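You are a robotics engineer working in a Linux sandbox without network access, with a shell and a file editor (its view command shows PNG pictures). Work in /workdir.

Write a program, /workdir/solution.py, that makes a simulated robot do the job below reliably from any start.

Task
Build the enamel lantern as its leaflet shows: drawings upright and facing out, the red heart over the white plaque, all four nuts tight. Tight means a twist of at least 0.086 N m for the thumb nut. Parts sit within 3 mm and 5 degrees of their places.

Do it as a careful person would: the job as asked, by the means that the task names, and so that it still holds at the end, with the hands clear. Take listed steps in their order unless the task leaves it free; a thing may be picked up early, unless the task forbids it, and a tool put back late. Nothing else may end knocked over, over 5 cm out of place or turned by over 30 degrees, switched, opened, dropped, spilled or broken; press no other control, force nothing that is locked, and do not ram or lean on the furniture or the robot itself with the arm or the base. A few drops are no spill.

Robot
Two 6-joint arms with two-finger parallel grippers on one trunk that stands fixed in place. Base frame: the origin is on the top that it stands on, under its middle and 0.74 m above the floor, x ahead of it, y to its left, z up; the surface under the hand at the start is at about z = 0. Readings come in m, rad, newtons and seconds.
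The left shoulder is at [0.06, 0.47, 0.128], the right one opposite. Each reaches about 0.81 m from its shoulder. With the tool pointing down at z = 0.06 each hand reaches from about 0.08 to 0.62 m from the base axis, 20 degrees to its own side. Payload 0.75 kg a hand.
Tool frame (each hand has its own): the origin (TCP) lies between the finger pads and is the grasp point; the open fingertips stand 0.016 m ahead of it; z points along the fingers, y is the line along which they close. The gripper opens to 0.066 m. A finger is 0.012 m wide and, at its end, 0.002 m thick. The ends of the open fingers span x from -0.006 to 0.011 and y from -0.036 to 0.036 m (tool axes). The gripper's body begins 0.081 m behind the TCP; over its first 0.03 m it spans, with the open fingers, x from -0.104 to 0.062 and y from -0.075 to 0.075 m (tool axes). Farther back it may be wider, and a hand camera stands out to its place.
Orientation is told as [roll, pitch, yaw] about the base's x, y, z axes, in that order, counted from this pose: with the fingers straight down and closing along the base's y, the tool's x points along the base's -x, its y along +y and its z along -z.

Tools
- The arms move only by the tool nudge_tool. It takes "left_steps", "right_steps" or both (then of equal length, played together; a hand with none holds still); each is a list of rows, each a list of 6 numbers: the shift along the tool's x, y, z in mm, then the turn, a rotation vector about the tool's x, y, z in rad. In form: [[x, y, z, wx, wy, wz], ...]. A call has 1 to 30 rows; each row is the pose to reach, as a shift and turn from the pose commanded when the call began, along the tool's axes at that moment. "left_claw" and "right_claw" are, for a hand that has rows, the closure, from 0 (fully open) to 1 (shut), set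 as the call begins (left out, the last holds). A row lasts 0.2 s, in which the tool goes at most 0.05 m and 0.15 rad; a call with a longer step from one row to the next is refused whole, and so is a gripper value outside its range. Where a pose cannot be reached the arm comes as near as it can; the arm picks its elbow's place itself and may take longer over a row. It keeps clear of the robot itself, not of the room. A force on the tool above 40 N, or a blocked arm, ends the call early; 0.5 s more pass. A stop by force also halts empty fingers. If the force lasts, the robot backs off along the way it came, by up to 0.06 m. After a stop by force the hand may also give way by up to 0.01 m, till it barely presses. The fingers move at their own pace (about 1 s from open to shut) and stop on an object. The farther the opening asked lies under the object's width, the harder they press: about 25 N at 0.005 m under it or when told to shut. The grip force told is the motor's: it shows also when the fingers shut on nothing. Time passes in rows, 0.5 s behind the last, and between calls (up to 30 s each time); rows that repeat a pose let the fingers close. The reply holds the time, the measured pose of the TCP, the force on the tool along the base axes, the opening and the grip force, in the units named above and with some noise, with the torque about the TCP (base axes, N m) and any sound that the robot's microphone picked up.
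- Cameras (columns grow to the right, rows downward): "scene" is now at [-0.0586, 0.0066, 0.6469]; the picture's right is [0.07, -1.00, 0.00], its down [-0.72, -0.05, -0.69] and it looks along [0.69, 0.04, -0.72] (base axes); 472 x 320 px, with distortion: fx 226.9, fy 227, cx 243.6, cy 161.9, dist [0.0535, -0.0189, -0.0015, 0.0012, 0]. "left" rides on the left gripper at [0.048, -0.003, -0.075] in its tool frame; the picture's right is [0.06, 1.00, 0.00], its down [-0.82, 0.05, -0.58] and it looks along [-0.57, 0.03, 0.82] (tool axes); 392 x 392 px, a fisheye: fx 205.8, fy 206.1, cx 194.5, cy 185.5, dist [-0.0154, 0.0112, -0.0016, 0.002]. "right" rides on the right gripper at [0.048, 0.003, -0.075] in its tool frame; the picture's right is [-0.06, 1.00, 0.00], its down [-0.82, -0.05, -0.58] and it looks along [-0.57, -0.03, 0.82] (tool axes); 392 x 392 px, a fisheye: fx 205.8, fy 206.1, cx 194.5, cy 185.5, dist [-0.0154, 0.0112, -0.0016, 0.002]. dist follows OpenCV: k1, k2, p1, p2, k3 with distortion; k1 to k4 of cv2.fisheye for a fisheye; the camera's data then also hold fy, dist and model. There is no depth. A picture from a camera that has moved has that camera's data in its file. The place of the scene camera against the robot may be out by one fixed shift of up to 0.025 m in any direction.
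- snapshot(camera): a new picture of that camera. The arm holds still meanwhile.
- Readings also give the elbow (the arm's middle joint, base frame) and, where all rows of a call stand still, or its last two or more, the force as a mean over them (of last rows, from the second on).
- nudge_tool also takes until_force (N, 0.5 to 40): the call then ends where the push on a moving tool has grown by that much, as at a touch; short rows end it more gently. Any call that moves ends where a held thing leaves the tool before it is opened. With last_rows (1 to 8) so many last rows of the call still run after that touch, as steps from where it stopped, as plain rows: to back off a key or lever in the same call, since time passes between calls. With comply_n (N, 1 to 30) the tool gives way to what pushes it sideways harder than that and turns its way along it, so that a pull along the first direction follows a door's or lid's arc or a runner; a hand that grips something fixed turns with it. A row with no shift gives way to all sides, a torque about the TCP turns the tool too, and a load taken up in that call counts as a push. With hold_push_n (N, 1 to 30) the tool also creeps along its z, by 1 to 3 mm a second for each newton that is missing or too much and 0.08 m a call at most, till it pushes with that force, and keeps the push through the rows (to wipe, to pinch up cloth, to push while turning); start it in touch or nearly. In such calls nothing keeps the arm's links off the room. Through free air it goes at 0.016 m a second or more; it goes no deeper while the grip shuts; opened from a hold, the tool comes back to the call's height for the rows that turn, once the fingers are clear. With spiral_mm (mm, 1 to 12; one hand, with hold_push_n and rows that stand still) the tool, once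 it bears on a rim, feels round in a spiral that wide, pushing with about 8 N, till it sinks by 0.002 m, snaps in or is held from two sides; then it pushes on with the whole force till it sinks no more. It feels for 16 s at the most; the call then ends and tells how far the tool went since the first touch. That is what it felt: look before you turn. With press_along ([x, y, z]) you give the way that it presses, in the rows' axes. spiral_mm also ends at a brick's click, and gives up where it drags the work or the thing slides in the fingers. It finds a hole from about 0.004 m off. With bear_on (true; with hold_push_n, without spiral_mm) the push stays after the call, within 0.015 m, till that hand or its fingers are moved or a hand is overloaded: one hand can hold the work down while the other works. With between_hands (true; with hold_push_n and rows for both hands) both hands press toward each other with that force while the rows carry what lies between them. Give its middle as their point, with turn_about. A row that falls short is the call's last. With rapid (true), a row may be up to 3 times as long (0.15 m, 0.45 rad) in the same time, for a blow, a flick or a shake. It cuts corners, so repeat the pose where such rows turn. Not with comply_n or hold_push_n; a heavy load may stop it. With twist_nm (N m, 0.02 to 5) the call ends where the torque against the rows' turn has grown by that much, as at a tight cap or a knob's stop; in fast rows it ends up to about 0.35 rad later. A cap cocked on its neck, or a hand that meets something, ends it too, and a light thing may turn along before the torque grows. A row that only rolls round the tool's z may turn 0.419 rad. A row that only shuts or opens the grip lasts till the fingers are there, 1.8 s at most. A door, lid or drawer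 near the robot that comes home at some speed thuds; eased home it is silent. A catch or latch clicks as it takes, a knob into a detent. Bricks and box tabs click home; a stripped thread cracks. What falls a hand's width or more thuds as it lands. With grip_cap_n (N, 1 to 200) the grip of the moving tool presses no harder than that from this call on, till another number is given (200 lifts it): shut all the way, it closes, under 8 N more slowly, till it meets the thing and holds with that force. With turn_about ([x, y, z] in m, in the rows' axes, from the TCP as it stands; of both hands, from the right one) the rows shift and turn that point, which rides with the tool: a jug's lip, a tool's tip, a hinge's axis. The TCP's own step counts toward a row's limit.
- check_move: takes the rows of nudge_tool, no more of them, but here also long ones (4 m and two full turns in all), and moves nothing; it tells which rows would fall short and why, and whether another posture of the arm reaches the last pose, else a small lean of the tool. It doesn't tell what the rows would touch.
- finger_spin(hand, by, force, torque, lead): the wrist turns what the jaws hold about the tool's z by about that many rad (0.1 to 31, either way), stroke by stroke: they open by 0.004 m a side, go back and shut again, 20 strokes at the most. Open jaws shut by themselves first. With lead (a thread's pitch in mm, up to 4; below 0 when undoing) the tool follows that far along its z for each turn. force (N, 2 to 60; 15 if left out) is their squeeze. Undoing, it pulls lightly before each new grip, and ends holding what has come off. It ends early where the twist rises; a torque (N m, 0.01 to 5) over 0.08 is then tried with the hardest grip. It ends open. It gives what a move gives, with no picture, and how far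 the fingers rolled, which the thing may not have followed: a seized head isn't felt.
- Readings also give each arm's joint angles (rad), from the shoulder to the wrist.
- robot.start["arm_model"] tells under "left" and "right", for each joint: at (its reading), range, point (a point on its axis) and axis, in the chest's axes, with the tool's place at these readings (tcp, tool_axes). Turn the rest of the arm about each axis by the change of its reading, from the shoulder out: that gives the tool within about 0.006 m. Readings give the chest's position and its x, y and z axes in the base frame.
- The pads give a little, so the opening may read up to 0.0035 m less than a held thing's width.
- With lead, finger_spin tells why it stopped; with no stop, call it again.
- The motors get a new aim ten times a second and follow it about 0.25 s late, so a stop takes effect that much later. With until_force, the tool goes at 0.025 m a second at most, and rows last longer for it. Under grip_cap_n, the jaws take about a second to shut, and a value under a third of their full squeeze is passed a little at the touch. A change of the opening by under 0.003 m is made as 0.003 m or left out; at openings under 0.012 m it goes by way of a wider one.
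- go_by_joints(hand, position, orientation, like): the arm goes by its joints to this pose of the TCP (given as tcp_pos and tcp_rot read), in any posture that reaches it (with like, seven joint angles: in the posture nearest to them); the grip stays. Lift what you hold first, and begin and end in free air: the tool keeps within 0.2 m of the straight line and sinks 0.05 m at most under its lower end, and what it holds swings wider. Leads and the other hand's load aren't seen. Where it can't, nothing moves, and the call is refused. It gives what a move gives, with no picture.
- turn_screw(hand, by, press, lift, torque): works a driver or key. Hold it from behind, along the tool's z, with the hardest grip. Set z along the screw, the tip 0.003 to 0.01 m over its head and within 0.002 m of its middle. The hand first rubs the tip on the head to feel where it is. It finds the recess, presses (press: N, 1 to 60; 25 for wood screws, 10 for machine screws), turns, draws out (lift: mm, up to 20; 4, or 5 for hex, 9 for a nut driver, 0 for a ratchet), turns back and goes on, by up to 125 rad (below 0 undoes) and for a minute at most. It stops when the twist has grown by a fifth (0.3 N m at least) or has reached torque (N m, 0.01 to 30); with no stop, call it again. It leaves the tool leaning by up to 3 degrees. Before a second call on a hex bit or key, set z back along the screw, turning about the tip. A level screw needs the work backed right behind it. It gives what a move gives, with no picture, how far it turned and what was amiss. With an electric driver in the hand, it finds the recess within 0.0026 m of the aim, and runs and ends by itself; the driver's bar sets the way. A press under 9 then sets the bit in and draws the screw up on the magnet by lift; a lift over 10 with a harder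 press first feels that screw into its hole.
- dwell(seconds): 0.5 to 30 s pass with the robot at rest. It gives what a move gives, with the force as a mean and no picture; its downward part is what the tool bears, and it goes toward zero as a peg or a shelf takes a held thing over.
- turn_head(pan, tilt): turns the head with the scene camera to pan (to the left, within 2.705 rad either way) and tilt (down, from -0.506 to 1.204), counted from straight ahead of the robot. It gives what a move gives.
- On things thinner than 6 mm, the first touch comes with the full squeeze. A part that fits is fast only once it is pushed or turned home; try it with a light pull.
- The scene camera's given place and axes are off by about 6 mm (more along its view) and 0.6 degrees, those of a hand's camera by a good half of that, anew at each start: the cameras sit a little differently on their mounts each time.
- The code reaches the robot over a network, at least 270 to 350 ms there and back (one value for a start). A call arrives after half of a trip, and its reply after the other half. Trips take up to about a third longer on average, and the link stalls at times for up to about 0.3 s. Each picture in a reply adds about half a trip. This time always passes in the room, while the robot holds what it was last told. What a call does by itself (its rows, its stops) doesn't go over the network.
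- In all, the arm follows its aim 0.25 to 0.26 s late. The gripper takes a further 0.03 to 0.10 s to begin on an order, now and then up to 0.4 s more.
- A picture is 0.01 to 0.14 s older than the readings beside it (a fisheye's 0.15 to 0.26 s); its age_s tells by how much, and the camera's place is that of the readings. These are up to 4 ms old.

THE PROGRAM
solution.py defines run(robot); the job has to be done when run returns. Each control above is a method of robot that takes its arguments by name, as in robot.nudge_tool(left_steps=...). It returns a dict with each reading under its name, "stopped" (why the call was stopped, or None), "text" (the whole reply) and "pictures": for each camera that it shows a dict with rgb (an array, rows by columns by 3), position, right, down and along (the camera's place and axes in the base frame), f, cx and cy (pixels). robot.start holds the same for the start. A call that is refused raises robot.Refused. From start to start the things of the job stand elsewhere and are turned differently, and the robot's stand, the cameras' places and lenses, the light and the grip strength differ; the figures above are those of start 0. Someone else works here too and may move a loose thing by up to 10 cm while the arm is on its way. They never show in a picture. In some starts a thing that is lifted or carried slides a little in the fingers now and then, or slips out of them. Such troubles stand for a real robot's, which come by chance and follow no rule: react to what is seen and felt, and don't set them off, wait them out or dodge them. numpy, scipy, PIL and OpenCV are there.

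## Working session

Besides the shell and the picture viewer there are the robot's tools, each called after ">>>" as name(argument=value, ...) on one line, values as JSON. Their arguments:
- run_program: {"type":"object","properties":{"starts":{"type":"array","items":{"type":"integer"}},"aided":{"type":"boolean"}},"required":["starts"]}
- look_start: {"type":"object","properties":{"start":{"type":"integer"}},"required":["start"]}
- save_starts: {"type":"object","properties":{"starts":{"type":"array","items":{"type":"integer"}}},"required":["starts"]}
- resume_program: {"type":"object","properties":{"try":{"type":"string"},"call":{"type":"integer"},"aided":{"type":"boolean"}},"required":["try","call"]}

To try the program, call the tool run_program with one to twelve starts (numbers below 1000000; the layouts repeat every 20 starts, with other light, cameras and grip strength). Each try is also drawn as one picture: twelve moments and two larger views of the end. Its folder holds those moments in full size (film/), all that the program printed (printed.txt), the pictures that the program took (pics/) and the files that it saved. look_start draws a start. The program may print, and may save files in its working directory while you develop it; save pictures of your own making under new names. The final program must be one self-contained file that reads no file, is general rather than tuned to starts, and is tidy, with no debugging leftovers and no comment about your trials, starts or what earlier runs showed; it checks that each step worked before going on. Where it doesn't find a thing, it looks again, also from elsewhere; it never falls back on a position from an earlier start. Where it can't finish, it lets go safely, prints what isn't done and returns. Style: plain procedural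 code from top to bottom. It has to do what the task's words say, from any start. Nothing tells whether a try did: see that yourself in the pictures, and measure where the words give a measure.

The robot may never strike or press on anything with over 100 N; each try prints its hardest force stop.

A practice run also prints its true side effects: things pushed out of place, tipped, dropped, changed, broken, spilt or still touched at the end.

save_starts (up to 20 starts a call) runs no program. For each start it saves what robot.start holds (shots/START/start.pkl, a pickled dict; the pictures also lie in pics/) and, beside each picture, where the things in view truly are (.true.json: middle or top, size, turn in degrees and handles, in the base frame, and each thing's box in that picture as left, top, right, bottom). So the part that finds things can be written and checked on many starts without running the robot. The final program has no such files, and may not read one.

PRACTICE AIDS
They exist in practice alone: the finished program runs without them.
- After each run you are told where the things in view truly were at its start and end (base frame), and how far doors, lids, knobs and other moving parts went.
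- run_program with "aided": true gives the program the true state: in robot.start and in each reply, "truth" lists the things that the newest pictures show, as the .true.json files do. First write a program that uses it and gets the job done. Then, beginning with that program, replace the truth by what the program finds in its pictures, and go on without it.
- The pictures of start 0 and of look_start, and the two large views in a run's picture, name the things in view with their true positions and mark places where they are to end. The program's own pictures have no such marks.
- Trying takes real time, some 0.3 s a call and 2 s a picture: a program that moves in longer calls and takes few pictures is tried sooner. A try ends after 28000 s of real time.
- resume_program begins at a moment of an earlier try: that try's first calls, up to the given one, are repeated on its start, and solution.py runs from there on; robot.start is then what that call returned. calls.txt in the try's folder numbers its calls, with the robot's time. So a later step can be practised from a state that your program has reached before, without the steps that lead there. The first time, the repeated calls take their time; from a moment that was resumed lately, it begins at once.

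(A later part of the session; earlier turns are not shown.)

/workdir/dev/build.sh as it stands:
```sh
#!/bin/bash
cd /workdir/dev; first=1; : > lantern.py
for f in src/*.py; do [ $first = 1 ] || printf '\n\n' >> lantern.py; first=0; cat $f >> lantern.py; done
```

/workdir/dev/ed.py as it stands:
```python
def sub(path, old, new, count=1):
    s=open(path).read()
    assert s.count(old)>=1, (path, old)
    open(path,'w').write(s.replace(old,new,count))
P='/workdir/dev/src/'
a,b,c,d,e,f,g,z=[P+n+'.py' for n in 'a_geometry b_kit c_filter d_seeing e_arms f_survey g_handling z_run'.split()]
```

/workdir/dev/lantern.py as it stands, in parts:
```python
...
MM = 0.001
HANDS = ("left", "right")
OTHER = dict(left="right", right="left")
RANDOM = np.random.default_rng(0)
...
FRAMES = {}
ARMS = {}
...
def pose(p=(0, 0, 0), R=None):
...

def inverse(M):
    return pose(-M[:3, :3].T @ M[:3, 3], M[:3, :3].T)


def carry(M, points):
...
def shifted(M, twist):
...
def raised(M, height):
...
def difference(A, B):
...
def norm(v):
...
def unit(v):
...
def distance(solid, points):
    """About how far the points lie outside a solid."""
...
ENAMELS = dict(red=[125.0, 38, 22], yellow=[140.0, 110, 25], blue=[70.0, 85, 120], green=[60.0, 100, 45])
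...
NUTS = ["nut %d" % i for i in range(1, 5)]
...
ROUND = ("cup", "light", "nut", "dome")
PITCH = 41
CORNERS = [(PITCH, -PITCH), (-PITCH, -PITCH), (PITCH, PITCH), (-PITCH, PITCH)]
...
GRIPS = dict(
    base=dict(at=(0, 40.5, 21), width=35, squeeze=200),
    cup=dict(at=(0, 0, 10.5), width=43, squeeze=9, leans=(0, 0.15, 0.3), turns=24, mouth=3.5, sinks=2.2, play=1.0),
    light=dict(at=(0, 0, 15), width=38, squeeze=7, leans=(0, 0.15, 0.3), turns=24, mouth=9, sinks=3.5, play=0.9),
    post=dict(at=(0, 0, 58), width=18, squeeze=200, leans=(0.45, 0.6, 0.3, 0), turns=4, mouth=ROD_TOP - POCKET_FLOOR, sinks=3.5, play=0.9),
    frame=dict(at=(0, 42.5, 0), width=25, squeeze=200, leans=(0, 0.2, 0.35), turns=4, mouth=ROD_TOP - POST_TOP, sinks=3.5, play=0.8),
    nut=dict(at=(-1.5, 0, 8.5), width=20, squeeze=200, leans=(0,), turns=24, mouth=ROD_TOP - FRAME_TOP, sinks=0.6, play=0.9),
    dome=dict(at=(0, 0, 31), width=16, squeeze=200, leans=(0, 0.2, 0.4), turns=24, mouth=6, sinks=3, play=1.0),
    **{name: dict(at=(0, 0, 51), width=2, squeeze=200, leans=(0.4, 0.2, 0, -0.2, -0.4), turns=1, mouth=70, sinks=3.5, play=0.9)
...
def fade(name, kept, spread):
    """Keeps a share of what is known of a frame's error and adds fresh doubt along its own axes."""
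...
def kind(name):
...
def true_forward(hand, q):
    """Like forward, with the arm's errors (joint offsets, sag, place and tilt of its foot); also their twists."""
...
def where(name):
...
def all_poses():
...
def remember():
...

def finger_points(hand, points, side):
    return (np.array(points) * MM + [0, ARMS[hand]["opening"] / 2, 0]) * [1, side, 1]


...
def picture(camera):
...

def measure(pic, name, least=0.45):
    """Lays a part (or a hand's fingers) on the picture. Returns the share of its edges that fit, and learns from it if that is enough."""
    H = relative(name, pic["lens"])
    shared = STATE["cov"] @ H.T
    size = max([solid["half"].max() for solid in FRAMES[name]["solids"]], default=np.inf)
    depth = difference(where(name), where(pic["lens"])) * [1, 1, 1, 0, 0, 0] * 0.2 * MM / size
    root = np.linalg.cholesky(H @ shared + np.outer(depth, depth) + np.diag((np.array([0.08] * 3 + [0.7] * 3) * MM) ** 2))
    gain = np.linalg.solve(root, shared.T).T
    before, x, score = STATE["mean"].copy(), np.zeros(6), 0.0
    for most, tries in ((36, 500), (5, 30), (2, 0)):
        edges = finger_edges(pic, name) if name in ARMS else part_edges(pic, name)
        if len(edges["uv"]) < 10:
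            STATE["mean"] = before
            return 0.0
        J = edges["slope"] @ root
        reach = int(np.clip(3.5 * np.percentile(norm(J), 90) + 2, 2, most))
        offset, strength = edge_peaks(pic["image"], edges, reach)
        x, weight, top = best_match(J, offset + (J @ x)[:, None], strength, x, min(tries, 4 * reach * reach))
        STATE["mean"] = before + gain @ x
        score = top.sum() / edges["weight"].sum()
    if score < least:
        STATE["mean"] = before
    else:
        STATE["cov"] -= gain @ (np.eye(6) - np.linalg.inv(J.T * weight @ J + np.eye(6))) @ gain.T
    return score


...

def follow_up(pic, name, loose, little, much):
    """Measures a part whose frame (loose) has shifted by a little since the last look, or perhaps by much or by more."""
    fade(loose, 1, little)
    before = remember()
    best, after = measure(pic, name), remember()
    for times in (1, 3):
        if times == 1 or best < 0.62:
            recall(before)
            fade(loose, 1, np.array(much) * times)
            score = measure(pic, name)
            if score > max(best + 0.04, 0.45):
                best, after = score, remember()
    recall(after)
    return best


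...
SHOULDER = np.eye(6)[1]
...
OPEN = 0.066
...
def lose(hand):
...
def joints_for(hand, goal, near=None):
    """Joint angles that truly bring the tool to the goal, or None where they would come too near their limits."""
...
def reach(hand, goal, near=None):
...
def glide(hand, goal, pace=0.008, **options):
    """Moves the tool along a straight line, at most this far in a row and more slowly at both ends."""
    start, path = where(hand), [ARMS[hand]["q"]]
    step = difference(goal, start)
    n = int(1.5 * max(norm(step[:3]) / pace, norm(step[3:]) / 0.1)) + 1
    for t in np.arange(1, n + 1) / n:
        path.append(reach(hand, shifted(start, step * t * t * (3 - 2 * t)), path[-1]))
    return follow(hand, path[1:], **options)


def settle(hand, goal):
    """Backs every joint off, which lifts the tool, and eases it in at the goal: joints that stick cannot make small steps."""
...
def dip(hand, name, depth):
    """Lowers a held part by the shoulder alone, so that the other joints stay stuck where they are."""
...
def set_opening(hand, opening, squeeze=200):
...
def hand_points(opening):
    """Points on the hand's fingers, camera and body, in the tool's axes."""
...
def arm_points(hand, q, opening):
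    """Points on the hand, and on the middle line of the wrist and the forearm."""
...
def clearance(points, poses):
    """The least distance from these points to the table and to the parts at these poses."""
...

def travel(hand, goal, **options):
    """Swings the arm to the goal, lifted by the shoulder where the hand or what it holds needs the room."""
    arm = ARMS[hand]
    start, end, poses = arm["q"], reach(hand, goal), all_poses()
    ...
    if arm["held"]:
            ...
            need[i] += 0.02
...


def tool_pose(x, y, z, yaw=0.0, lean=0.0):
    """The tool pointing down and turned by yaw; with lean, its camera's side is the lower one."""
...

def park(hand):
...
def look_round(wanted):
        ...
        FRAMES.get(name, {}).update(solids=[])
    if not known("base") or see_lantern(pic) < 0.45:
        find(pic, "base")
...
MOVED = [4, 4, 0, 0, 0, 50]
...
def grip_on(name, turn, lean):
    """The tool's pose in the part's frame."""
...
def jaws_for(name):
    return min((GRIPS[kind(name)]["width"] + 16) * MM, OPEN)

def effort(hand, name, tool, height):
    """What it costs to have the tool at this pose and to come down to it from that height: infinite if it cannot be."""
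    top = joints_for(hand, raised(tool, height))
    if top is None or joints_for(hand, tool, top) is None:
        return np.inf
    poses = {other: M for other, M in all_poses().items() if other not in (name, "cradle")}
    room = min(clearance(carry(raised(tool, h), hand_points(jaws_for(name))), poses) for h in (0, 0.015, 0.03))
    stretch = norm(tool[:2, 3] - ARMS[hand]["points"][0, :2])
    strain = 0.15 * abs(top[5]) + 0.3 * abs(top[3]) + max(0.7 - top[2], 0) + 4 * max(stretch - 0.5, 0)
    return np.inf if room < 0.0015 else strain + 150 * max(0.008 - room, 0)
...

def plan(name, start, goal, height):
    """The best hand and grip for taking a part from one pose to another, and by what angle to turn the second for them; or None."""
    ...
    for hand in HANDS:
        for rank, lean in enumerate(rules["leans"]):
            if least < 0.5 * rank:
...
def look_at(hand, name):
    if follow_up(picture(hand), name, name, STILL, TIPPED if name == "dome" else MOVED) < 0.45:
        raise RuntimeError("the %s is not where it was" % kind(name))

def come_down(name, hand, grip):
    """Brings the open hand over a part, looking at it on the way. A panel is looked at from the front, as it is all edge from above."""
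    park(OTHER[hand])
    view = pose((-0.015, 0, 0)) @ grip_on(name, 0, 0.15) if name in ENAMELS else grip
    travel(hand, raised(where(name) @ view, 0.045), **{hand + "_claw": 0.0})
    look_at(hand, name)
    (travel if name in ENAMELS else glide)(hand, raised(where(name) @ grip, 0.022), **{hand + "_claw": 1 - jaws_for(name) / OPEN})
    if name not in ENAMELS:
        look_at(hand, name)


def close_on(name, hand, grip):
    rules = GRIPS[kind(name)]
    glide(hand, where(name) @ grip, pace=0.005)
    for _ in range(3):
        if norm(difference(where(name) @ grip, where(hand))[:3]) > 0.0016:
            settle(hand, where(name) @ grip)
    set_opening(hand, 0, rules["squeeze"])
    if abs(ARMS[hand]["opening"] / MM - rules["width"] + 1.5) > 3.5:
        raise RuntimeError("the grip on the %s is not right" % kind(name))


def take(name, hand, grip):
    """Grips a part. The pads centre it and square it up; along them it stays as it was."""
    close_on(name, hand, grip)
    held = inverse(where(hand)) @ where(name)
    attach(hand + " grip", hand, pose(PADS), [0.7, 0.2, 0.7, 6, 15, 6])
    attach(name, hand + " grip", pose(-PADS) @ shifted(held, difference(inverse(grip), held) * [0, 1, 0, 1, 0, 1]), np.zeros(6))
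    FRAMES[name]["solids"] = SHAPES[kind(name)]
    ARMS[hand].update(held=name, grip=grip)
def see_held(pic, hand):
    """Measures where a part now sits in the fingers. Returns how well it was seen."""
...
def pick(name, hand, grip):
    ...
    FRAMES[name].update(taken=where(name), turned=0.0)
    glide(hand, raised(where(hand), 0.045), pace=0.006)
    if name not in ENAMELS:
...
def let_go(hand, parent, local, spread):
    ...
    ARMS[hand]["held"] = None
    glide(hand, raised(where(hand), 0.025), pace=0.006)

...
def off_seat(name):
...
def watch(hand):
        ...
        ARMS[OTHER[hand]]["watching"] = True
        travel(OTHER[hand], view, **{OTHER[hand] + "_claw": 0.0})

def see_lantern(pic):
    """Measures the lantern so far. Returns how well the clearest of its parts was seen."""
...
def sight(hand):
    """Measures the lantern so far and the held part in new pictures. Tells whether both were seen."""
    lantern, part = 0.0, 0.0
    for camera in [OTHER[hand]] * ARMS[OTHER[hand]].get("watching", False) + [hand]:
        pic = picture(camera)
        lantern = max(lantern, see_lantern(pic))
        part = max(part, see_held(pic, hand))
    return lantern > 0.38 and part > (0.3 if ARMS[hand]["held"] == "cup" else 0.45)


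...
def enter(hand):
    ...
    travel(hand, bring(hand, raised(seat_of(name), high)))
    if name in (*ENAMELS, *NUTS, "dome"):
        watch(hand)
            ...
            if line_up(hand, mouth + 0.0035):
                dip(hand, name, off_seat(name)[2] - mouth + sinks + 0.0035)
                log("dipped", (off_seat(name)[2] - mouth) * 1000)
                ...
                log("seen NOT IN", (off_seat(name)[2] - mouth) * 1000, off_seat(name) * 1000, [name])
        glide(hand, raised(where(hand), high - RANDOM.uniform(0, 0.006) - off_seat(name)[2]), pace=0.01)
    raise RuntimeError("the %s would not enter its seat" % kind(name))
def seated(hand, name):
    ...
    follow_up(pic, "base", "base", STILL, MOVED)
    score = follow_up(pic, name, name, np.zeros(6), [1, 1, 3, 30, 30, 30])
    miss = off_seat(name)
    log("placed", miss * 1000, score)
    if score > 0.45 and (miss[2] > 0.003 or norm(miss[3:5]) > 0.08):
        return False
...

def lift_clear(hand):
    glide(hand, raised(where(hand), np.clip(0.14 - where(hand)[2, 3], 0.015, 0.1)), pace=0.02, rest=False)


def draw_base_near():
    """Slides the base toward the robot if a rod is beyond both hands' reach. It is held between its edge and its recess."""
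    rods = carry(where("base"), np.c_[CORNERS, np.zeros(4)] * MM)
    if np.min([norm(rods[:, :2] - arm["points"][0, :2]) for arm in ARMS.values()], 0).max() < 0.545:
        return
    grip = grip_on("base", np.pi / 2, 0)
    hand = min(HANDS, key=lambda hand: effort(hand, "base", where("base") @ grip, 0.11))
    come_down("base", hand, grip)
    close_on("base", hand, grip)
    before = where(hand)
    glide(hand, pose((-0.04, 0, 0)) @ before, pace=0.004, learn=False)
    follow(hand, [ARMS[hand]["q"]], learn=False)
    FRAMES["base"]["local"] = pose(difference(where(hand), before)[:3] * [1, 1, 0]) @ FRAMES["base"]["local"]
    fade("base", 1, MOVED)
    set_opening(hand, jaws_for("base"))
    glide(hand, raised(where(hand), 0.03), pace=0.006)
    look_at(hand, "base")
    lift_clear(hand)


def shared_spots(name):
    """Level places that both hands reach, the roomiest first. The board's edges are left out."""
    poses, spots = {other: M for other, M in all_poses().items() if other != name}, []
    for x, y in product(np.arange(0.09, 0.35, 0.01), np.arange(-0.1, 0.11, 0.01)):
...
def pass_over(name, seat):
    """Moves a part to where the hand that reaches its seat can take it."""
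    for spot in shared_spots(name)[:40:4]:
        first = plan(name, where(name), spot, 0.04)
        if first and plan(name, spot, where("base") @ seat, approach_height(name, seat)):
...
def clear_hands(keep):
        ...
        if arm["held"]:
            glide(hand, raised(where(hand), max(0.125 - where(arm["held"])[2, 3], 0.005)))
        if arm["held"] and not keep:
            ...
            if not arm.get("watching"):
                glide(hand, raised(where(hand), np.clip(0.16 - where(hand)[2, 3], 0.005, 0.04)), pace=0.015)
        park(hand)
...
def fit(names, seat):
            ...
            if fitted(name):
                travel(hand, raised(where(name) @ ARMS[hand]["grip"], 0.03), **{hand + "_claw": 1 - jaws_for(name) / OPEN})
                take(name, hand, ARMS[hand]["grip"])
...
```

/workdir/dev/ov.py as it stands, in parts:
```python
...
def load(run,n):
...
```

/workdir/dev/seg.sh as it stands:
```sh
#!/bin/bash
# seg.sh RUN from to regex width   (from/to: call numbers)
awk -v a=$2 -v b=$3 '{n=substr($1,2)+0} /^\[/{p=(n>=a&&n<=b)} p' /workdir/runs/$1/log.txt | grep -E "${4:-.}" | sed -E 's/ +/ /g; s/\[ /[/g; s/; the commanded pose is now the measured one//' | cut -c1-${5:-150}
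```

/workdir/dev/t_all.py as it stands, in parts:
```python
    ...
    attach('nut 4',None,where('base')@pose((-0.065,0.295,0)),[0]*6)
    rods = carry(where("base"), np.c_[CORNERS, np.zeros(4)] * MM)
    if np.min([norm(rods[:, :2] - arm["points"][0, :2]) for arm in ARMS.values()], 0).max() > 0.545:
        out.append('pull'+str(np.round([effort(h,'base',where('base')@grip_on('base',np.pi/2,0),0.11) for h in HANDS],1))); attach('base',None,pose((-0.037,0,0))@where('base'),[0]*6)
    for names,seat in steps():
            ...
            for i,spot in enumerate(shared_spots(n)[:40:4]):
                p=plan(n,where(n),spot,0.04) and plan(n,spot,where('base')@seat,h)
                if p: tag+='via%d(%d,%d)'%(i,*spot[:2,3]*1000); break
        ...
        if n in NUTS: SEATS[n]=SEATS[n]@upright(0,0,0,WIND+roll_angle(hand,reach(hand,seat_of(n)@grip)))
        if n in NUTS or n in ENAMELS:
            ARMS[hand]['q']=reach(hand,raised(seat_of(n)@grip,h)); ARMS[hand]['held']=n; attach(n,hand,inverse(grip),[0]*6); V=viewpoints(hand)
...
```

```bash
cd /workdir; python - <<'EOF'
import re,glob,collections
R=collections.defaultdict(list)
for run in glob.glob('/workdir/runs/032_*'):
    for l in open(run+'/log.txt'):
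        m=re.search(r'CHECKPOINT ([a-z]+)',l)
        if m: cur=m.group(1)
        m=re.search(r'placed \[(.*)\] ([0-9.]+)',l)
        if m: R[cur if cur in('cup','light','post','frame') else 'panel'].append([float(x) for x in m.group(1).split()]+[float(m.group(2))])
import numpy as np
np.set_printoptions(precision=1,suppress=True,linewidth=200)
for k,v in R.items():
    v=np.array(v); v[:,6]*=100; print(k,len(v),'mean',v.mean(0),'max',np.abs(v).max(0),'minscore',v[:,6].min())
print(np.array(R['cup'])[:,[0,1,2,3,4,6]].tolist())
EOF
dev/seg.sh 032_start17 44 126 "seen|home|placed|FAIL|DONE|plan|down|pic r" 170 | sed -E 's/\(\[0[^)]*\[0.006, 0.109[^)]*\)//' | cut -c1-170 | tail -32; dev/seg.sh 032_start19 425 444 "home|placed|down" 100
```

```text
cup 13 mean [ 0.3  0.1 -0.7  1.7 16.7  0.2 70.1] max [ 1.   2.6  4.3 54.4 80.3  1.1 81.5] minscore 60.36002330886241
light 11 mean [-0.  -0.2  0.9 -1.3  1.9  0.  86.2] max [ 1.1  0.9  1.6 11.9 12.3  0.  91.5] minscore 82.39440838969827
post 44 mean [ 0.1 -0.4 -0.1  7.1  0.4  0.6 65.8] max [ 0.5  1.9  0.9 34.   5.7 13.2 74.4] minscore 53.49553936399427
panel 44 mean [ 0.   0.4  0.8  2.1  4.3  0.2 70.6] max [ 0.7  2.5  6.7 25.9 18.5 13.1 90.6] minscore 53.19185964979059
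frame 1 mean [ 0.4  1.1  0.   0.  -0.4  2.  70.1] max [ 0.4  1.1  0.   0.   0.4  2.  70.1] minscore 70.08151889587782
[[0.1, -1.4, -3.8, -1.0, 77.6, 0.7601979025588372], [0.1, -0.0, -1.3, -0.4, -2.0, 0.6788688303278362], [0.5, -1.4, -4.3, 15.3, 33.7, 0.6790753407854737], [0.9, 0.2, -0.5, -2.5, 80.3, 0.673755210259773], [0.5, -0.0, -1.4, -3.3, 7.4, 0.6860022917753645], [-0.9, -2.6, 4.1, 54.4, -14.9, 0.7190660877157095], [1.0, 1.6, -2.9, 20.4, 31.0, 0.8147472311074238], [-0.0, -1.9, 2.6, 5.0, -51.4, 0.6081590342939068], [0.2, -0.0, -1.1, 2.0, 7.8, 0.701091059123891], [-0.3, 2.3, 2.9, -20.2, 13.9, 0.6279418297539954], [0.9, 1.3, -2.4, -0.2, 41.3, 0.8038213999807646], [0.4, 0.5, -2.9, -4.7, 8.5, 0.7571913363956941], [-0.1, 2.1, 2.1, -42.1, -16.5, 0.6036002330886241]]
[44 105s] plan pass cup left [120. -0. 1.]
[63 161s] plan cup right [120.6 0.1 19.6 -4.6 -1.6 1303.2]
[68 179s] pic right cup=0.70
[70 182s] pic right cup=0.66
[74 193s] pic right cup=0.51
[76 197s] pic right base=0.11 cup=0.77
[78 199s] pic right base=0.11 cup=0.75
[80 202s] pic right base=0.10 cup=0.73
[82 204s] pic right base=0.10 cup=0.76
[84 207s] pic right base=0.13 cup=0.76
[85 209s] FAIL the cup would not enter its seat
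[93 230s] pic right base=0.59 cup=0.74
[95 234s] pic right base=0.56 cup=0.41
[97 238s] pic right base=0.56 cup=0.56
[99 243s] pic right base=0.57 cup=0.51
[101 247s] pic right base=0.56 cup=0.57
[103 250s] seen -3.2832226946250374 [-0.6 -0.3 0.2 -3.8 2.8 -1.8] base[-0.3 -2.7 -0.7] cup[0.1 -3. -0. ]([0.279, -0.037,
[103 250s] pic right base=0.56 cup=0.56
[104 253s] home [-0.2 0.5 -0.3 4.2 1.1 -2.1]
[107 258s] placed [-0.9 -2.6 4.1 54.4 -14.9 -0.6] 0.7190660877157095
[107 258s] pic right base=0.57 cup=0.72
[109 267s] FAIL the grip on the cup is not right
[122 306s] home [0.2 -0.6 1.6 1.1 -0.4 1. ]
[125 312s] placed [1. 1.6 -2.9 20.4 31. 0.4] 0.8147472311074238
[125 312s] pic right base=0.57 cup=0.43
[126 314s] DONE base[-0.3 -2.8 -0.7] cup[-0.3 -2.8 -0.2]([0.28, -0.037, 0.027], [0.022, 0.032], 59.0, 0)
[126 314s] plan light left [370.5 166.2 31.9 0. 0. -1047.2]
[429 1008s] down [0.5 -0.2 37.9 -2.3 0.3 0.8]
[430 1011s] down [-0.9 -0.5 12.9 -1.3 2.2 3.1]
[431 1013s] down [0.5 0.7 7.8 -0.1 1.2 -0.7]
[432 1016s] home [0.7 1. 0.6 5.4 1.1 -4.6]
[435 1021s] placed [0.4 0.3 4.7 4.7 -5.5 -1.6] 0.6881818902005745
[440 1034s] home [0.2 1. 4.5 7.7 -4.4 1.4]
[443 1039s] placed [0.4 -0. 0. 0. 1.9 0.5] 0.697633420186954
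```

```bash
cd /workdir; grep -oE "^\[[0-9]+ |base\[[^)]*\)" runs/032_start17/log.txt | grep -B1 base | grep -v '^--' | paste - - | sed -E 's/ +/ /g' | awk 'NR%5==1' | cut -c1-100; dev/seg.sh 032_start17 31 46 "pic|glide" 130;  dev/seg.sh 032_start17 65 76 "travel|glide" 130; python dev/ov.py 032_start17 43,76,90 1.3
```

```text
[103 	base[-0.3 -2.7 -0.7]([0.28, -0.037, 0.057], [0.006, 0.109], -110.0, 0)
[187 	base[ 0.3 -2.6 -0.8]([0.279, -0.036, 0.057], [0.006, 0.109], -110.0, 0)
[277 	base[ 0.5 -2.2 -0.9]([0.279, -0.035, 0.057], [0.006, 0.109], -110.0, 0)
[362 	base[ 0.9 -1.3 -0.9]([0.278, -0.035, 0.057], [0.006, 0.109], -110.0, 0)
[447 	base[-0.1 -2.2 -0.9]([0.279, -0.034, 0.057], [0.006, 0.109], -110.0, 0)
[33 78s] pic right base=0.64
[34 81s] glide r 4 at [290.8 -42.6 60.2] miss [1.1 0.7 0.8] dq [-0.1 -0.1 -2.7 -3.3 -1.9 -4. ] F [0.1 1.1 0.9] op 50.7
[35 81s] pic right base=0.58
[36 85s] glide r 7 at [289.9 -44.7 38.5] miss [0.1 -1.4 1.2] dq [-1.1 -5.5 5.4 -1.2 0. 3.5] F [-0.8 -1. -0.6] op 50.7
[39 95s] glide r 15 at [259.3 -45.4 38.3] miss [9. -1.9 -0.2] dq [-16.8 3.1 -4.6 -5.6 -3.7 -4. ] F [2.9 3.7 0.1] op 36.3
[42 102s] glide r 8 at [259.7 -45.2 64.5] miss [0.4 -0. -4. ] dq [-0.4 8.1 0.5 -1.2 -4.1 -0.6] F [1.7 4.1 -1. ] op 51.1
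[43 102s] pic right base=0.59
[44 105s] glide r 6 at [258.6 -46.2 140.4] miss [-1. -1. 0.4] dq [1. -2.3 2.4 0.3 3.6 -2. ] F [-0.8 -0.7 -3.7] op 51.1
[65 171s] travel l 26 at [308. 466.5 262.4] miss [-2. -3.4 2.2] dq [-6.6 -20.4 8.9 25.6 -11.6 -16.1] F [3. -1.1 2. ] op 54.2
[67 179s] travel r 26 at [122. -0.3 62. ] miss [1.4 -0.4 -2.6] dq [1.3 6.9 -2.3 -10.8 2.5 6.1] F [-0.2 -2.7 -2. ] op 65.9
[69 182s] glide r 4 at [123.5 1. 44.4] miss [2.8 1. 2.6] dq [-1.3 -2.5 -4.6 -11.2 1.9 3.9] F [0.2 1.6 -0.4] op 58.9
[71 186s] glide r 8 at [120.8 -0.6 20.8] miss [0.2 -0.7 1. ] dq [-1.1 -6. 6.8 1.1 -4.6 -3.8] F [1.2 0.1 0.5] op 58.9
[73 193s] glide r 12 at [120.1 -2.3 64.7] miss [-0.2 -1.8 -1.2] dq [0.7 0.4 3.5 -1.6 3.5 -0. ] F [-0.6 -4.8 -1.5] op 42.5
[75 197s] travel r 8 at [298.3 -44.9 147.9] miss [-1.6 1.2 4.4] dq [-1.3 -11.7 4.3 12.9 -7.5 -2.9] F [-2.2 -4.5 -1.2] op 42.5
```

```bash
cd /workdir; ls runs/032_start17/ov | tr '\n' ' ' | cut -c1-300; python dev/ov.py 032_start17 43,76,93 1.3; dev/seg.sh 032_start17 44 66 "travel|glide|plan" 130
```

```text
003.pkl 005.pkl 008.pkl 010.pkl 011.pkl 014.pkl 016.pkl 019.pkl 023.pkl 025.pkl 028.pkl 033.pkl 035.pkl 043.pkl 048.pkl 050.pkl 054.pkl 056.pkl 062.pkl 068.pkl 070.pkl 074.pkl 076.pkl 078.pkl 080.pkl 082.pkl 084.pkl 090.pkl 093.pkl 095.pkl 097.pkl 099.pkl 101.pkl 103.pkl 107.pkl 115.pkl 125.pkl 129.
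[44 105s] glide r 6 at [258.6 -46.2 140.4] miss [-1. -1. 0.4] dq [1. -2.3 2.4 0.3 3.6 -2. ] F [-0.8 -0.7 -3.7] op 51.1
[44 105s] plan pass cup left [120. -0. 1.]
[45 118s] travel r 20 at [308.6 -470.4 262.6] miss [-1.4 -0.5 2.4] dq [-23.2 -10.2 0.1 26.9 -0.2 -22.5] F [3.5 0.5 2.5] op 51.1
[47 124s] travel l 18 at [351.9 79.4 72.9] miss [-1.4 0. 1.2] dq [1.6 -1.8 -1.2 1.6 6.5 2.7] F [-1.4 1.7 -0.7] op 65.9
[49 127s] glide l 5 at [353.8 77.4 49.4] miss [1.2 -1. 1.5] dq [-0.8 1.2 -7.5 0.2 3.8 2.6] F [1. -1.2 0.6] op 58.9
[51 131s] glide l 8 at [352. 80.2 25.8] miss [0.5 1.4 0.5] dq [-2.6 -3. 3.6 0.6 -0.3 -3.5] F [0.2 -1.2 -0.1] op 58.9
[53 138s] glide l 12 at [352.1 78.6 66.3] miss [-0.4 -0.8 -3.9] dq [0.3 5.9 3.5 3. -9.4 -4.4] F [2.8 -3.2 -0.5] op 42.1
[55 142s] travel l 10 at [122.8 -2. 65.7] miss [2.7 -0.6 3.5] dq [-3.3 -6.4 -1.4 -5.9 -0.4 -0.9] F [0. -3. 1.1] op 42.1
[57 146s] glide l 6 at [120.8 2.8 30.9] miss [0.9 4.2 -3.2] dq [-0.7 2.3 8.2 -5.5 5.8 3.9] F [-1.2 4.1 -0.9] op 42.1
[59 152s] glide l 7 at [120.3 -2.5 19.4] miss [0.3 -1.2 -0.8] dq [1.2 3. -2.3 -3.9 -3.6 -2.8] F [-0.6 -0.9 0.4] op 42.1
[61 157s] glide l 7 at [120.2 -2.5 42.7] miss [-0.1 0.2 -1.5] dq [-0.1 4.5 -2.3 0.7 2.8 -1.3] F [-1. 0.6 0. ] op 54.2
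[63 161s] glide l 8 at [119. -1.3 137.9] miss [-1.8 -0.5 -2.1] dq [2.7 5.8 -2.4 2.9 1.4 -8.3] F [0.6 -1.7 -2.9] op 54.2
[63 161s] plan cup right [120.6 0.1 19.6 -4.6 -1.6 1303.2]
[65 171s] travel l 26 at [308. 466.5 262.4] miss [-2. -3.4 2.2] dq [-6.6 -20.4 8.9 25.6 -11.6 -16.1] F [3. -1.1 2. ] op 54.2
```

View /workdir/tmp/a.png

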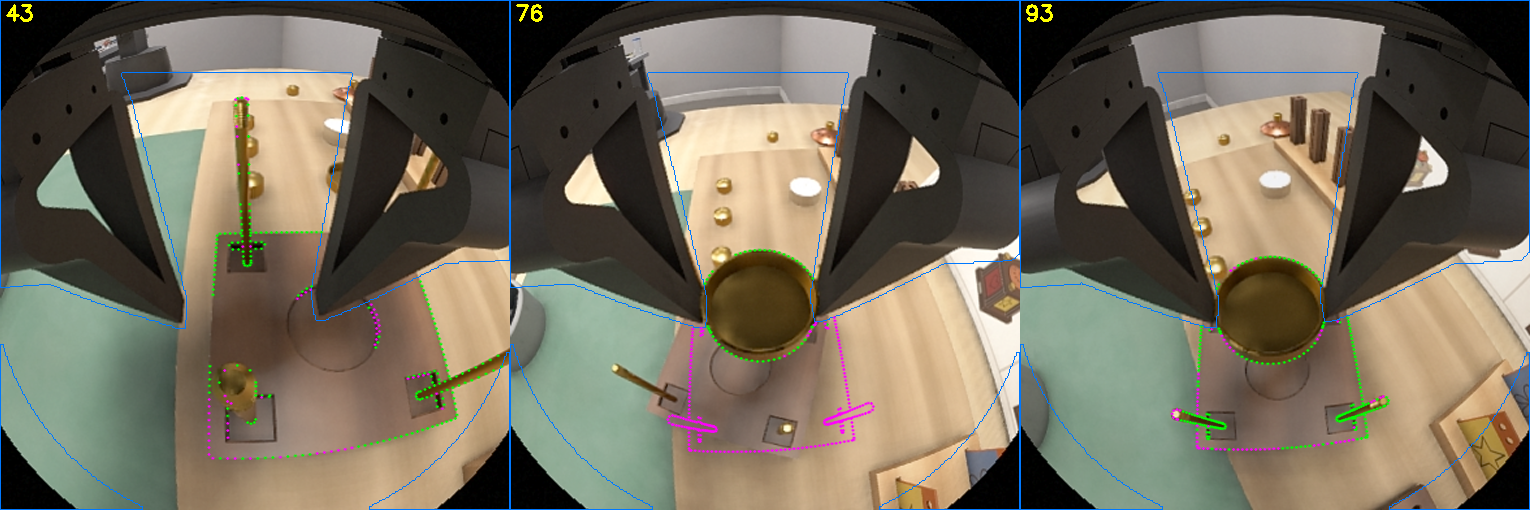

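```bash
cd /workdir; cat > dev/t_tr.py <<'EOF'
import sys; sys.path.insert(0,'/workdir/dev')
from ov import *
from lantern import *
L.log=lambda *a:None
pic,d=load('032_start17',68); goal=where('right'); pic,d=load('032_start17',62)
def follow(hand,path,**k):
    path=np.vstack([ARMS[hand]['q'],path]); poses=all_poses()
    for i in range(len(path)-1):
        o=[]
        for t in (0,.25,.5,.75):
            q=path[i]+(path[i+1]-path[i])*t; P,B=arm_points(hand,q,0.066); M=true_forward(hand,q)[0]
            o.append(clearance(carry(M,hand_points(0.066)),{'base':poses['base']})*1000)
        if min(o)<60: print(i,M[:3,3]*1000,np.round(o),round(clearance(B,{'base':poses['base']})*1000))
    return True
L.follow=follow
print(where('base')[:3,3],ARMS['right']['opening']); travel('right',goal)
EOF
python dev/t_tr.py
```

```text
[ 0.3  -0.05  0.01] 0.0511
15 [ 301.3  -138.54  154.75] [69. 61. 52. 43.] 163
16 [ 280.64 -111.    141.66] [35. 27. 21. 16.] 142
17 [258.06 -86.34 135.18] [14. 18. 25. 32.] 134
18 [234.6  -64.64 124.88] [25. 17.  9.  1.] 128
19 [211.09 -46.25 113.02] [ 1.  5. 10. 16.] 128
20 [188.41 -31.66  95.16] [21. 25. 29. 33.] 121
21 [167.75 -20.2   83.01] [34. 34. 35. 36.] 191
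22 [150.04 -11.5   74.73] [38. 41. 44. 46.] 182
23 [136.1   -5.42  68.29] [50. 53. 53. 52.] 176
24 [126.7   -1.68  63.98] [50. 49. 48. 47.] 172
25 [122.49  -0.09  62.07] [46. 46. 46. 46.] 170
```

```bash
cd /workdir/dev; python - <<'EOF'
from ed import *
# --- travel
s=open(e).read(); i=s.index('def travel('); j=s.index('def tool_pose(')
s=s[:i]+'''def moving_points(hand, opening):
    """Points on the hand and on the underside of what it holds, in the tool's axes."""
    points, name = [hand_points(opening)], ARMS[hand]["held"]
    for solid in FRAMES[name]["solids"] if name else ():
        grid = solid["middle"] + solid["half"] * np.mgrid[-1:1:9j, -1:1:9j, -1:0].reshape(3, -1).T
        points.append(carry(inverse(where(hand)) @ where(name), np.vstack([solid["edges"][:, :3], grid[distance(solid, grid) < 0.001]])))
    return np.vstack(points)


def travel(hand, goal, opening=None, **options):
    """Swings the arm to the goal, lifted by the shoulder where the hand or what it holds needs the room."""
    arm = ARMS[hand]
    start, end = arm["q"], reach(hand, goal)
    poses = {name: M for name, M in all_poses().items() if name != arm["held"]}
    points = moving_points(hand, max(arm["opening"], opening or 0))
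    ends = [(M[:3, 3], 0.8 * clearance(carry(M, points), poses)) for M in (where(hand), goal)]
    n = int(1.5 * np.abs((end - start) * [0.5, 0.5, 0.4, 0.35, 0.35, 0.33]).max() / 0.045) + 2
    rows, between = np.arange(-12, n + 13), np.arange(1, 4 * n) / 4
    path, need = [start + np.outer(ease(t / n), end - start) for t in (rows, between)], np.zeros(len(between))
    for i, q in enumerate(path[1]):
        room = min([0.028] + [gap + 0.3 * norm(true_forward(hand, q)[0][:3, 3] - place) for place, gap in ends])
        while need[i] < 0.55 and clearance(carry(true_forward(hand, q - need[i] * SHOULDER)[0], points), poses) < room:
            need[i] += 0.02
    lift = np.maximum(need - 0.05 * np.maximum(np.abs(between - rows[:, None]) - 1, 0), 0).max(1)
    keep = np.r_[lift[:13] > 0, np.ones(n, bool), lift[n + 12:-1] > 0]
    if opening:
        options[hand + "_claw"] = 1 - opening / OPEN
    if not follow(hand, (path[0] - lift[:, None] * SHOULDER)[keep], **options):
        raise RuntimeError("the %s arm was stopped on its way" % hand)


def rise(hand, height, pace=0.008):
    """Lifts the tool straight up, or by the shoulder alone where the arm is too stretched for that."""
    if all(joints_for(hand, raised(where(hand), h), ARMS[hand]["q"]) is not None for h in (0, height)):
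        glide(hand, raised(where(hand), height), pace)
    else:
        dip(hand, hand, -height)


'''+s[j:]
open(e,'w').write(s)
sub(a,'''def inverse(M):''','''def ease(t):
    t = np.clip(t, 0, 1)
    return t * t * (3 - 2 * t)


def inverse(M):''')
sub(e,'''    for t in np.arange(1, n + 1) / n:
        path.append(reach(hand, shifted(start, step * t * t * (3 - 2 * t)), path[-1]))''','''    for t in ease(np.arange(1, n + 1) / n):
        path.append(reach(hand, shifted(start, step * t), path[-1]))''')

# --- seeing thresholds
sub(d,'''def follow_up(pic, name, loose, little, much):
    """Measures a part whose frame (loose) has shifted by a little since the last look, or perhaps by much or by more."""
    fade(loose, 1, little)
    before = remember()
    best, after = measure(pic, name), remember()''','''def follow_up(pic, name, loose, little, much):
    """Measures a part whose frame (loose) has shifted by a little since the last look, or perhaps by much or by more."""
    fade(loose, 1, little)
    before = remember()
    best, after = measure(pic, name, FAINT), remember()''')
sub(d,'''def finger_points(''','''FAINT, CLEAR = 0.34, 0.45


def finger_points(''')
sub(d,"def measure(pic, name, least=0.45):","def measure(pic, name, least=CLEAR):")
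sub(d,"if score > max(best + 0.04, 0.45):","if score > max(best + 0.04, CLEAR):")
sub(f,"see_lantern(pic) < 0.45","see_lantern(pic) < CLEAR")

# --- planning
sub(g,'''    top = joints_for(hand, raised(tool, height))
    if top is None or joints_for(hand, tool, top) is None:
        return np.inf
''','''    out = tool[:2, 3] - ARMS[hand]["points"][0, :2]
    top = joints_for(hand, pose((*0.005 * unit(out), height)) @ tool)
    if top is None or joints_for(hand, tool, top) is None:
        return np.inf
''')
sub(g,'''    stretch = norm(tool[:2, 3] - ARMS[hand]["points"][0, :2])
''','')
sub(g,"4 * max(stretch - 0.5, 0)","4 * max(norm(out) - 0.5, 0)")
sub(g,"def plan(name, start, goal, height):","def plan(name, start, goal, height, more_leans=()):")
sub(g,'enumerate(rules["leans"]):','enumerate(rules["leans"] + more_leans):')
sub(g,'''TIPPED if name == "dome" else MOVED) < 0.45:''','''TIPPED if name == "dome" else MOVED) < FAINT:''')
s=open(g).read(); i=s.index('def come_down('); j=s.index('def take(')
s=s[:i]+'''def come_down(name, hand, grip):
    """Brings the open hand over a part, looking at it on the way.

    A panel is all edge from above, so it is looked at from the front and then from a little beside its plane.
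    """
    park(OTHER[hand])
    for view in [pose((-0.015, 0, 0)) @ grip_on(name, 0, 0.15), pose((-0.024, 0, 0)) @ grip] if name in ENAMELS else [grip]:
        travel(hand, raised(where(name) @ view, 0.045), OPEN)
        look_at(hand, name)
    glide(hand, raised(where(name) @ grip, 0.032 if name in ENAMELS else 0.022), **{hand + "_claw": 1 - jaws_for(name) / OPEN})
    if name not in ENAMELS:
        look_at(hand, name)


def close_on(name, hand, grip):
    rules = GRIPS[kind(name)]
    glide(hand, where(name) @ grip, pace=0.005)
    for _ in range(3):
        miss = difference(where(hand), where(name) @ grip)[:3]
        if miss[2] > 0.007:
            raise RuntimeError("the fingers came down on something beside the " + kind(name))
        if norm(miss) > 0.0016:
            settle(hand, where(name) @ grip)
    set_opening(hand, 0, rules["squeeze"])
    if abs(ARMS[hand]["opening"] / MM - rules["width"] + 1.5) > 3.5:
        raise RuntimeError("the grip on the %s is not right" % kind(name))


'''+s[j:]
open(g,'w').write(s)
sub(g,'''return min((GRIPS[kind(name)]["width"] + 16) * MM, OPEN)''','''return min((GRIPS[kind(name)]["width"] + (22 if name in ENAMELS else 16)) * MM, OPEN)''')
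sub(g,'''    glide(hand, raised(where(hand), 0.045), pace=0.006)''','''    rise(hand, 0.045, 0.006)''')
sub(g,'''    glide(hand, raised(where(hand), 0.025), pace=0.006)''','''    rise(hand, 0.025, 0.006)''')
sub(g,'''        travel(OTHER[hand], view, **{OTHER[hand] + "_claw": 0.0})''','''        travel(OTHER[hand], view, OPEN)''')

# --- sight and entry
sub(g,'''    lantern, part = 0.0, 0.0
    for camera in [OTHER[hand]] * ARMS[OTHER[hand]].get("watching", False) + [hand]:
        pic = picture(camera)
        lantern = max(lantern, see_lantern(pic))
        part = max(part, see_held(pic, hand))
    return lantern > 0.38 and part > (0.3 if ARMS[hand]["held"] == "cup" else 0.45)
''','''    name, lantern, part = ARMS[hand]["held"], 0.0, 0.0
    for camera in [OTHER[hand]] * ARMS[OTHER[hand]].get("watching", False) + [hand]:
        pic = picture(camera)
        lantern = max(lantern, see_lantern(pic))
        part = max(part, see_held(pic, hand))
    if part < FAINT and ARMS[hand]["opening"] < 0.00015:
        lose(hand)
    hidden = name == "frame" and not ARMS[OTHER[hand]].get("watching")
    return (hidden or lantern > FAINT) and part > (0.3 if name == "cup" else FAINT)
''')
sub(g,'''if name in (*ENAMELS, *NUTS, "dome"):''','''if name in (*ENAMELS, "frame", *NUTS, "dome"):''')
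sub(g,"mouth + sinks + 0.0035)","mouth + sinks + 0.0047)")
sub(g,'''        glide(hand, raised(where(hand), high - RANDOM.uniform(0, 0.006) - off_seat(name)[2]), pace=0.01)''','''        rise(hand, high - RANDOM.uniform(0, 0.006) - off_seat(name)[2], 0.01)''')
s=open(b).read()
s=s.replace("sinks=3.5","sinks=2.3").replace("mouth=3.5, sinks=2.2","mouth=3.5, sinks=0.5").replace("mouth=6, sinks=3,","mouth=6, sinks=2.3,")
s=s.replace("leans=(0, 0.15, 0.3)","leans=(0, 0.15, 0.3, -0.15)")
open(b,'w').write(s)
sub(g,'''    score = follow_up(pic, name, name, np.zeros(6), [1, 1, 3, 30, 30, 30])
    miss = off_seat(name)
    log("placed", miss * 1000, score)
    if score > 0.45 and (miss[2] > 0.003 or norm(miss[3:5]) > 0.08):''','''    score = follow_up(pic, name, name, np.zeros(6), [1, 1, 0, 0, 0, 0] if name == "cup" else [1, 1, 3, 30, 30, 30])
    miss = off_seat(name)
    log("placed", miss * 1000, score)
    if score > CLEAR and (miss[2] > 0.003 or norm(miss[3:5]) > 0.08 or name == "cup" and norm(miss[:2]) > 0.0022):''')

# --- the job
s=open(z).read(); i=s.index('def lift_clear('); j=s.index('def shared_spots(')
s=s[:i]+'''def lift_clear(hand):
    rise(hand, np.clip(0.14 - where(hand)[2, 3], 0.015, 0.1), 0.02)


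def draw_base_near():
    """Slides the base toward the robot's middle if a seat is too far for its hand. It is held between its edge and its recess."""
    middle = where("base")[:2, 3]
    left, right = [ARMS[hand]["points"][0, :2] for hand in HANDS]
    if norm(middle - left) < 0.55 and norm(middle + [0, PITCH * MM] - right) < 0.572:
        return
    way = np.array([0.26, -0.01]) - middle
    grip = grip_on("base", np.pi / 2, 0)
    hand = min(HANDS, key=lambda hand: effort(hand, "base", where("base") @ grip, 0.11))
    come_down("base", hand, grip)
    close_on("base", hand, grip)
    before = where(hand)
    glide(hand, pose((*unit(way) * min(norm(way), 0.052), 0)) @ before, pace=0.004, learn=False)
    follow(hand, [ARMS[hand]["q"]], learn=False)
    FRAMES["base"]["local"] = pose(difference(where(hand), before)[:3] * [1, 1, 0]) @ FRAMES["base"]["local"]
    fade("base", 1, MOVED)
    set_opening(hand, jaws_for("base"))
    rise(hand, 0.03, 0.006)
    look_at(hand, "base")
    lift_clear(hand)


'''+s[j:]
open(z,'w').write(s)
sub(z,'''    for spot in shared_spots(name)[:40:4]:
        first = plan(name, where(name), spot, 0.04)''','''    for spot in shared_spots(name)[:40:4] if kind(name) in (*ROUND, "post") else ():
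        first = plan(name, where(name), spot, 0.04, (0.35, -0.35))''')
sub(z,'''            glide(hand, raised(where(hand), max(0.125 - where(arm["held"])[2, 3], 0.005)))''','''            rise(hand, max(0.125 - where(arm["held"])[2, 3], 0.005))''')
sub(z,'''                glide(hand, raised(where(hand), np.clip(0.16 - where(hand)[2, 3], 0.005, 0.04)), pace=0.015)''','''                lift_clear(hand)''')
sub(z,'''0.03), **{hand + "_claw": 1 - jaws_for(name) / OPEN})''','''0.03), jaws_for(name))''')
sub('t_all.py','''    rods = carry(where("base"), np.c_[CORNERS, np.zeros(4)] * MM)
    if np.min([norm(rods[:, :2] - arm["points"][0, :2]) for arm in ARMS.values()], 0).max() > 0.545:
''','''    middle = where("base")[:2, 3]; left, right = [ARMS[hand]["points"][0, :2] for hand in HANDS]; way=np.array([0.26, -0.01]) - middle
    if not(norm(middle - left) < 0.55 and norm(middle + [0, PITCH * MM] - right) < 0.572):
''')
sub('t_all.py',"pose((-0.037,0,0))","pose((*unit(way)*(min(norm(way),0.052)-0.01),0))")
sub('t_all.py',"if n in NUTS or n in ENAMELS:","if n in (*NUTS,*ENAMELS,'frame','dome'):")
sub('t_all.py',"spot,0.04)","spot,0.04,(0.35,-0.35))")
EOF
bash build.sh; cd ..; sed -i 's/^print(where.*/travel("right",goal,OPEN)/' dev/t_tr.py; time python dev/t_tr.py; (timeout 560 python dev/t_all.py "[0,1,3,4,6,8]" > tmp/p1.txt 2>&1 &  timeout 560 python dev/t_all.py "[7,9,10,16,18,2]" > tmp/p2.txt 2>&1; wait); cat tmp/p1.txt tmp/p2.txt
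```

```text
15 [ 300.7  -139.4   167.91] [71. 65. 59. 53.] 177
16 [ 279.83 -112.37  167.39] [49. 45. 43. 42.] 168
17 [257.25 -87.97 168.62] [43. 45. 48. 53.] 167
18 [234.15 -65.71 160.5 ] [49. 43. 38. 34.] 162
19 [211.01 -46.48 149.37] [31. 30. 30. 33.] 160
20 [188.71 -30.56 134.73] [37. 41. 45. 49.] 156
21 [168.11 -18.56 106.42] [51. 50. 48. 47.] 214
22 [150.12 -11.03  79.15] [47. 47. 48. 49.] 187
23 [136.1   -5.42  68.29] [50. 53. 53. 52.] 176
24 [126.7   -1.68  63.98] [50. 49. 48. 47.] 172
25 [122.49  -0.09  62.07] [46. 46. 46. 46.] 170
0 25s pull[0.5 0.2]|cu:l0.0|li:l0.0|po:l0.5|po:l0.5|po:l0.5|po:l0.5|ye:r0.4 n23 d233|re:r0.4 n35 d182|bl:r0.4 n26 d202|gr:r0.4 n36 d233|fr:r0.0 n18 d202|nu:via0(119,0)r0.0 n29 d202 w-2.7|nu:l0.0 n45 d182 w-2.7|nu:l0.0 n31 d202 w-2.7|nu:l0.0 n30 d202 w-2.7|do:l0.0 n26 d202
1 30s pull[inf 0.1]|cu:l0.0|li:l0.0|po:l0.5|po:l0.5|po:l0.5|po:l0.5|ye:r0.4 n22 d233|re:r0.4 n35 d182|bl:r0.4 n26 d202|gr:r0.4 n35 d202|fr:r0.0 n17 d202|nu:via0(119,0)r0.0 n28 d202 w-2.7|nu:via0(119,0)r0.0 n26 d202 w-2.7|nu:l0.0 n31 d202 w-2.7|nu:l0.0 n30 d202 w-2.7|do:l0.0 n27 d202
3 25s cu:l0.0|li:l0.0|po:l0.5|po:l0.5|po:l0.5|po:l0.5|ye:r0.4 n23 d233|re:r0.4 n35 d182|bl:r0.4 n26 d202|gr:r0.4 n36 d233|fr:r0.0 n18 d202|nu:via0(119,0)r0.0 n29 d202 w-2.7|nu:l0.0 n45 d182 w-2.7|nu:l0.0 n31 d202 w-2.7|nu:l0.0 n30 d202 w-2.7|do:l0.0 n26 d202
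4 26s cu:l0.0|li:l0.0|po:l0.5|po:l0.5|po:l0.5|po:l0.5|ye:r0.4 n16 d233|re:r0.4 n26 d182|bl:r0.4 n25 d202|gr:r0.4 n33 d233|fr:r0.0 n15 d202|nu:r0.0 n27 d202 w-2.7|nu:via0(90,69)r0.0 n17 d202 w-2.7|nu:l0.0 n32 d202 w-2.7|nu:l0.0 n29 d202 w-2.7|do:l0.0 n27 d202
6 27s pull[inf 0.1]|cu:l0.0|li:l0.0|po:l0.5|po:l0.5|po:l0.5|po:l0.5|ye:r0.4 n21 d233|re:r0.4 n35 d182|bl:r0.4 n26 d202|gr:r0.4 n35 d202|fr:r0.0 n17 d202|nu:r0.0 n29 d202 w-2.7|nu:via0(119,0)r0.0 n27 d202 w-2.7|nu:l0.0 n33 d202 w-2.7|nu:l0.0 n30 d202 w-2.7|do:l0.2 n28 d202
8 28s cu:l0.0|li:l0.0|po:l0.5|po:l0.5|po:l0.5|po:l0.5|ye:r0.4 n16 d233|re:r0.4 n25 d182|bl:r0.4 n25 d202|gr:r0.4 n33 d233|fr:r0.0 n15 d202|nu:r0.0 n27 d202 w-2.7|nu:via0(99,59)r0.0 n17 d202 w-2.7|nu:l0.0 n32 d202 w-2.7|nu:l0.0 n28 d202 w-2.7|do:l0.0 n27 d202
7 30s pull[inf 0.1]|cu:l0.0|li:l0.0|po:l0.5|po:l0.5|po:l0.5|po:l0.5|ye:r0.4 n23 d233|re:r0.4 n35 d182|bl:r0.4 n26 d202|gr:r0.4 n36 d233|fr:r0.0 n17 d202|nu:via0(119,0)r0.0 n29 d202 w-2.7|nu:via0(119,0)r0.0 n28 d202 w-2.7|nu:l0.0 n32 d202 w-2.7|nu:l0.0 n30 d202 w-2.7|do:l0.2 n28 d202
9 19s cu:l0.0|li:l0.0|po:l0.5|po:l0.5|po:l0.5|po:l0.5|ye:r0.4 n17 d233|re:r0.4 n35 d202|bl:r0.4 n26 d202|gr:r0.4 n32 d233|fr:r0.0 n16 d202|nu:l0.0 n45 d202 w-2.7|nu:l0.0 n41 d202 w-2.7|nu:l0.0 n23 d202 w-2.7|nu:l0.0 n21 d202 w-2.7|do:l0.0 n18 d202
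10 25s cu:l0.0|li:l0.0|po:l0.5|po:l0.5|po:l0.5|po:l0.5|ye:r0.4 n16 d233|re:r0.4 n26 d182|bl:r0.4 n25 d202|gr:r0.4 n33 d233|fr:r0.0 n15 d202|nu:r0.0 n27 d202 w-2.7|nu:via0(90,-70)r0.0 n17 d202 w-2.7|nu:l0.0 n32 d202 w-2.7|nu:l0.0 n29 d202 w-2.7|do:l0.0 n27 d202
16 24s cu:l0.0|li:l0.0|po:l0.5|po:l0.5|po:l0.5|po:l0.5|ye:r0.4 n22 d233|re:r0.4 n35 d182|bl:r0.4 n26 d202|gr:r0.4 n36 d233|fr:r0.0 n19 d202|nu:via0(119,0)r0.0 n29 d202 w-2.7|nu:l0.0 n45 d182 w-2.7|nu:l0.0 n30 d202 w-2.7|nu:l0.0 n28 d202 w-2.7|do:l0.0 n28 d202
18 21s cu:l0.0|li:l0.0|po:l0.5|po:l0.5|po:l0.5|po:l0.5|ye:r0.4 n20 d233|re:r0.4 n32 d182|bl:r0.4 n28 d202|gr:r0.4 n38 d202|fr:r0.0 n17 d202|nu:l0.0 n42 d182 w-2.7|nu:l0.0 n40 d202 w-2.7|nu:l0.0 n29 d202 w-2.7|nu:l0.0 n23 d202 w-2.7|do:l0.0 n21 d202
2 27s cu:l0.0|li:l0.0|po:l0.5|po:l0.5|po:l0.5|po:l0.5|ye:r0.4 n16 d233|re:r0.4 n26 d182|bl:r0.4 n25 d202|gr:r0.4 n34 d202|fr:r0.0 n16 d202|nu:r0.0 n27 d202 w-2.7|nu:via0(99,-60)r0.0 n21 d202 w-2.7|nu:l0.0 n32 d202 w-2.7|nu:l0.0 n29 d202 w-2.7|do:l0.0 n27 d202
real	0m1.267s
user	0m1.437s
sys	0m0.028s
```

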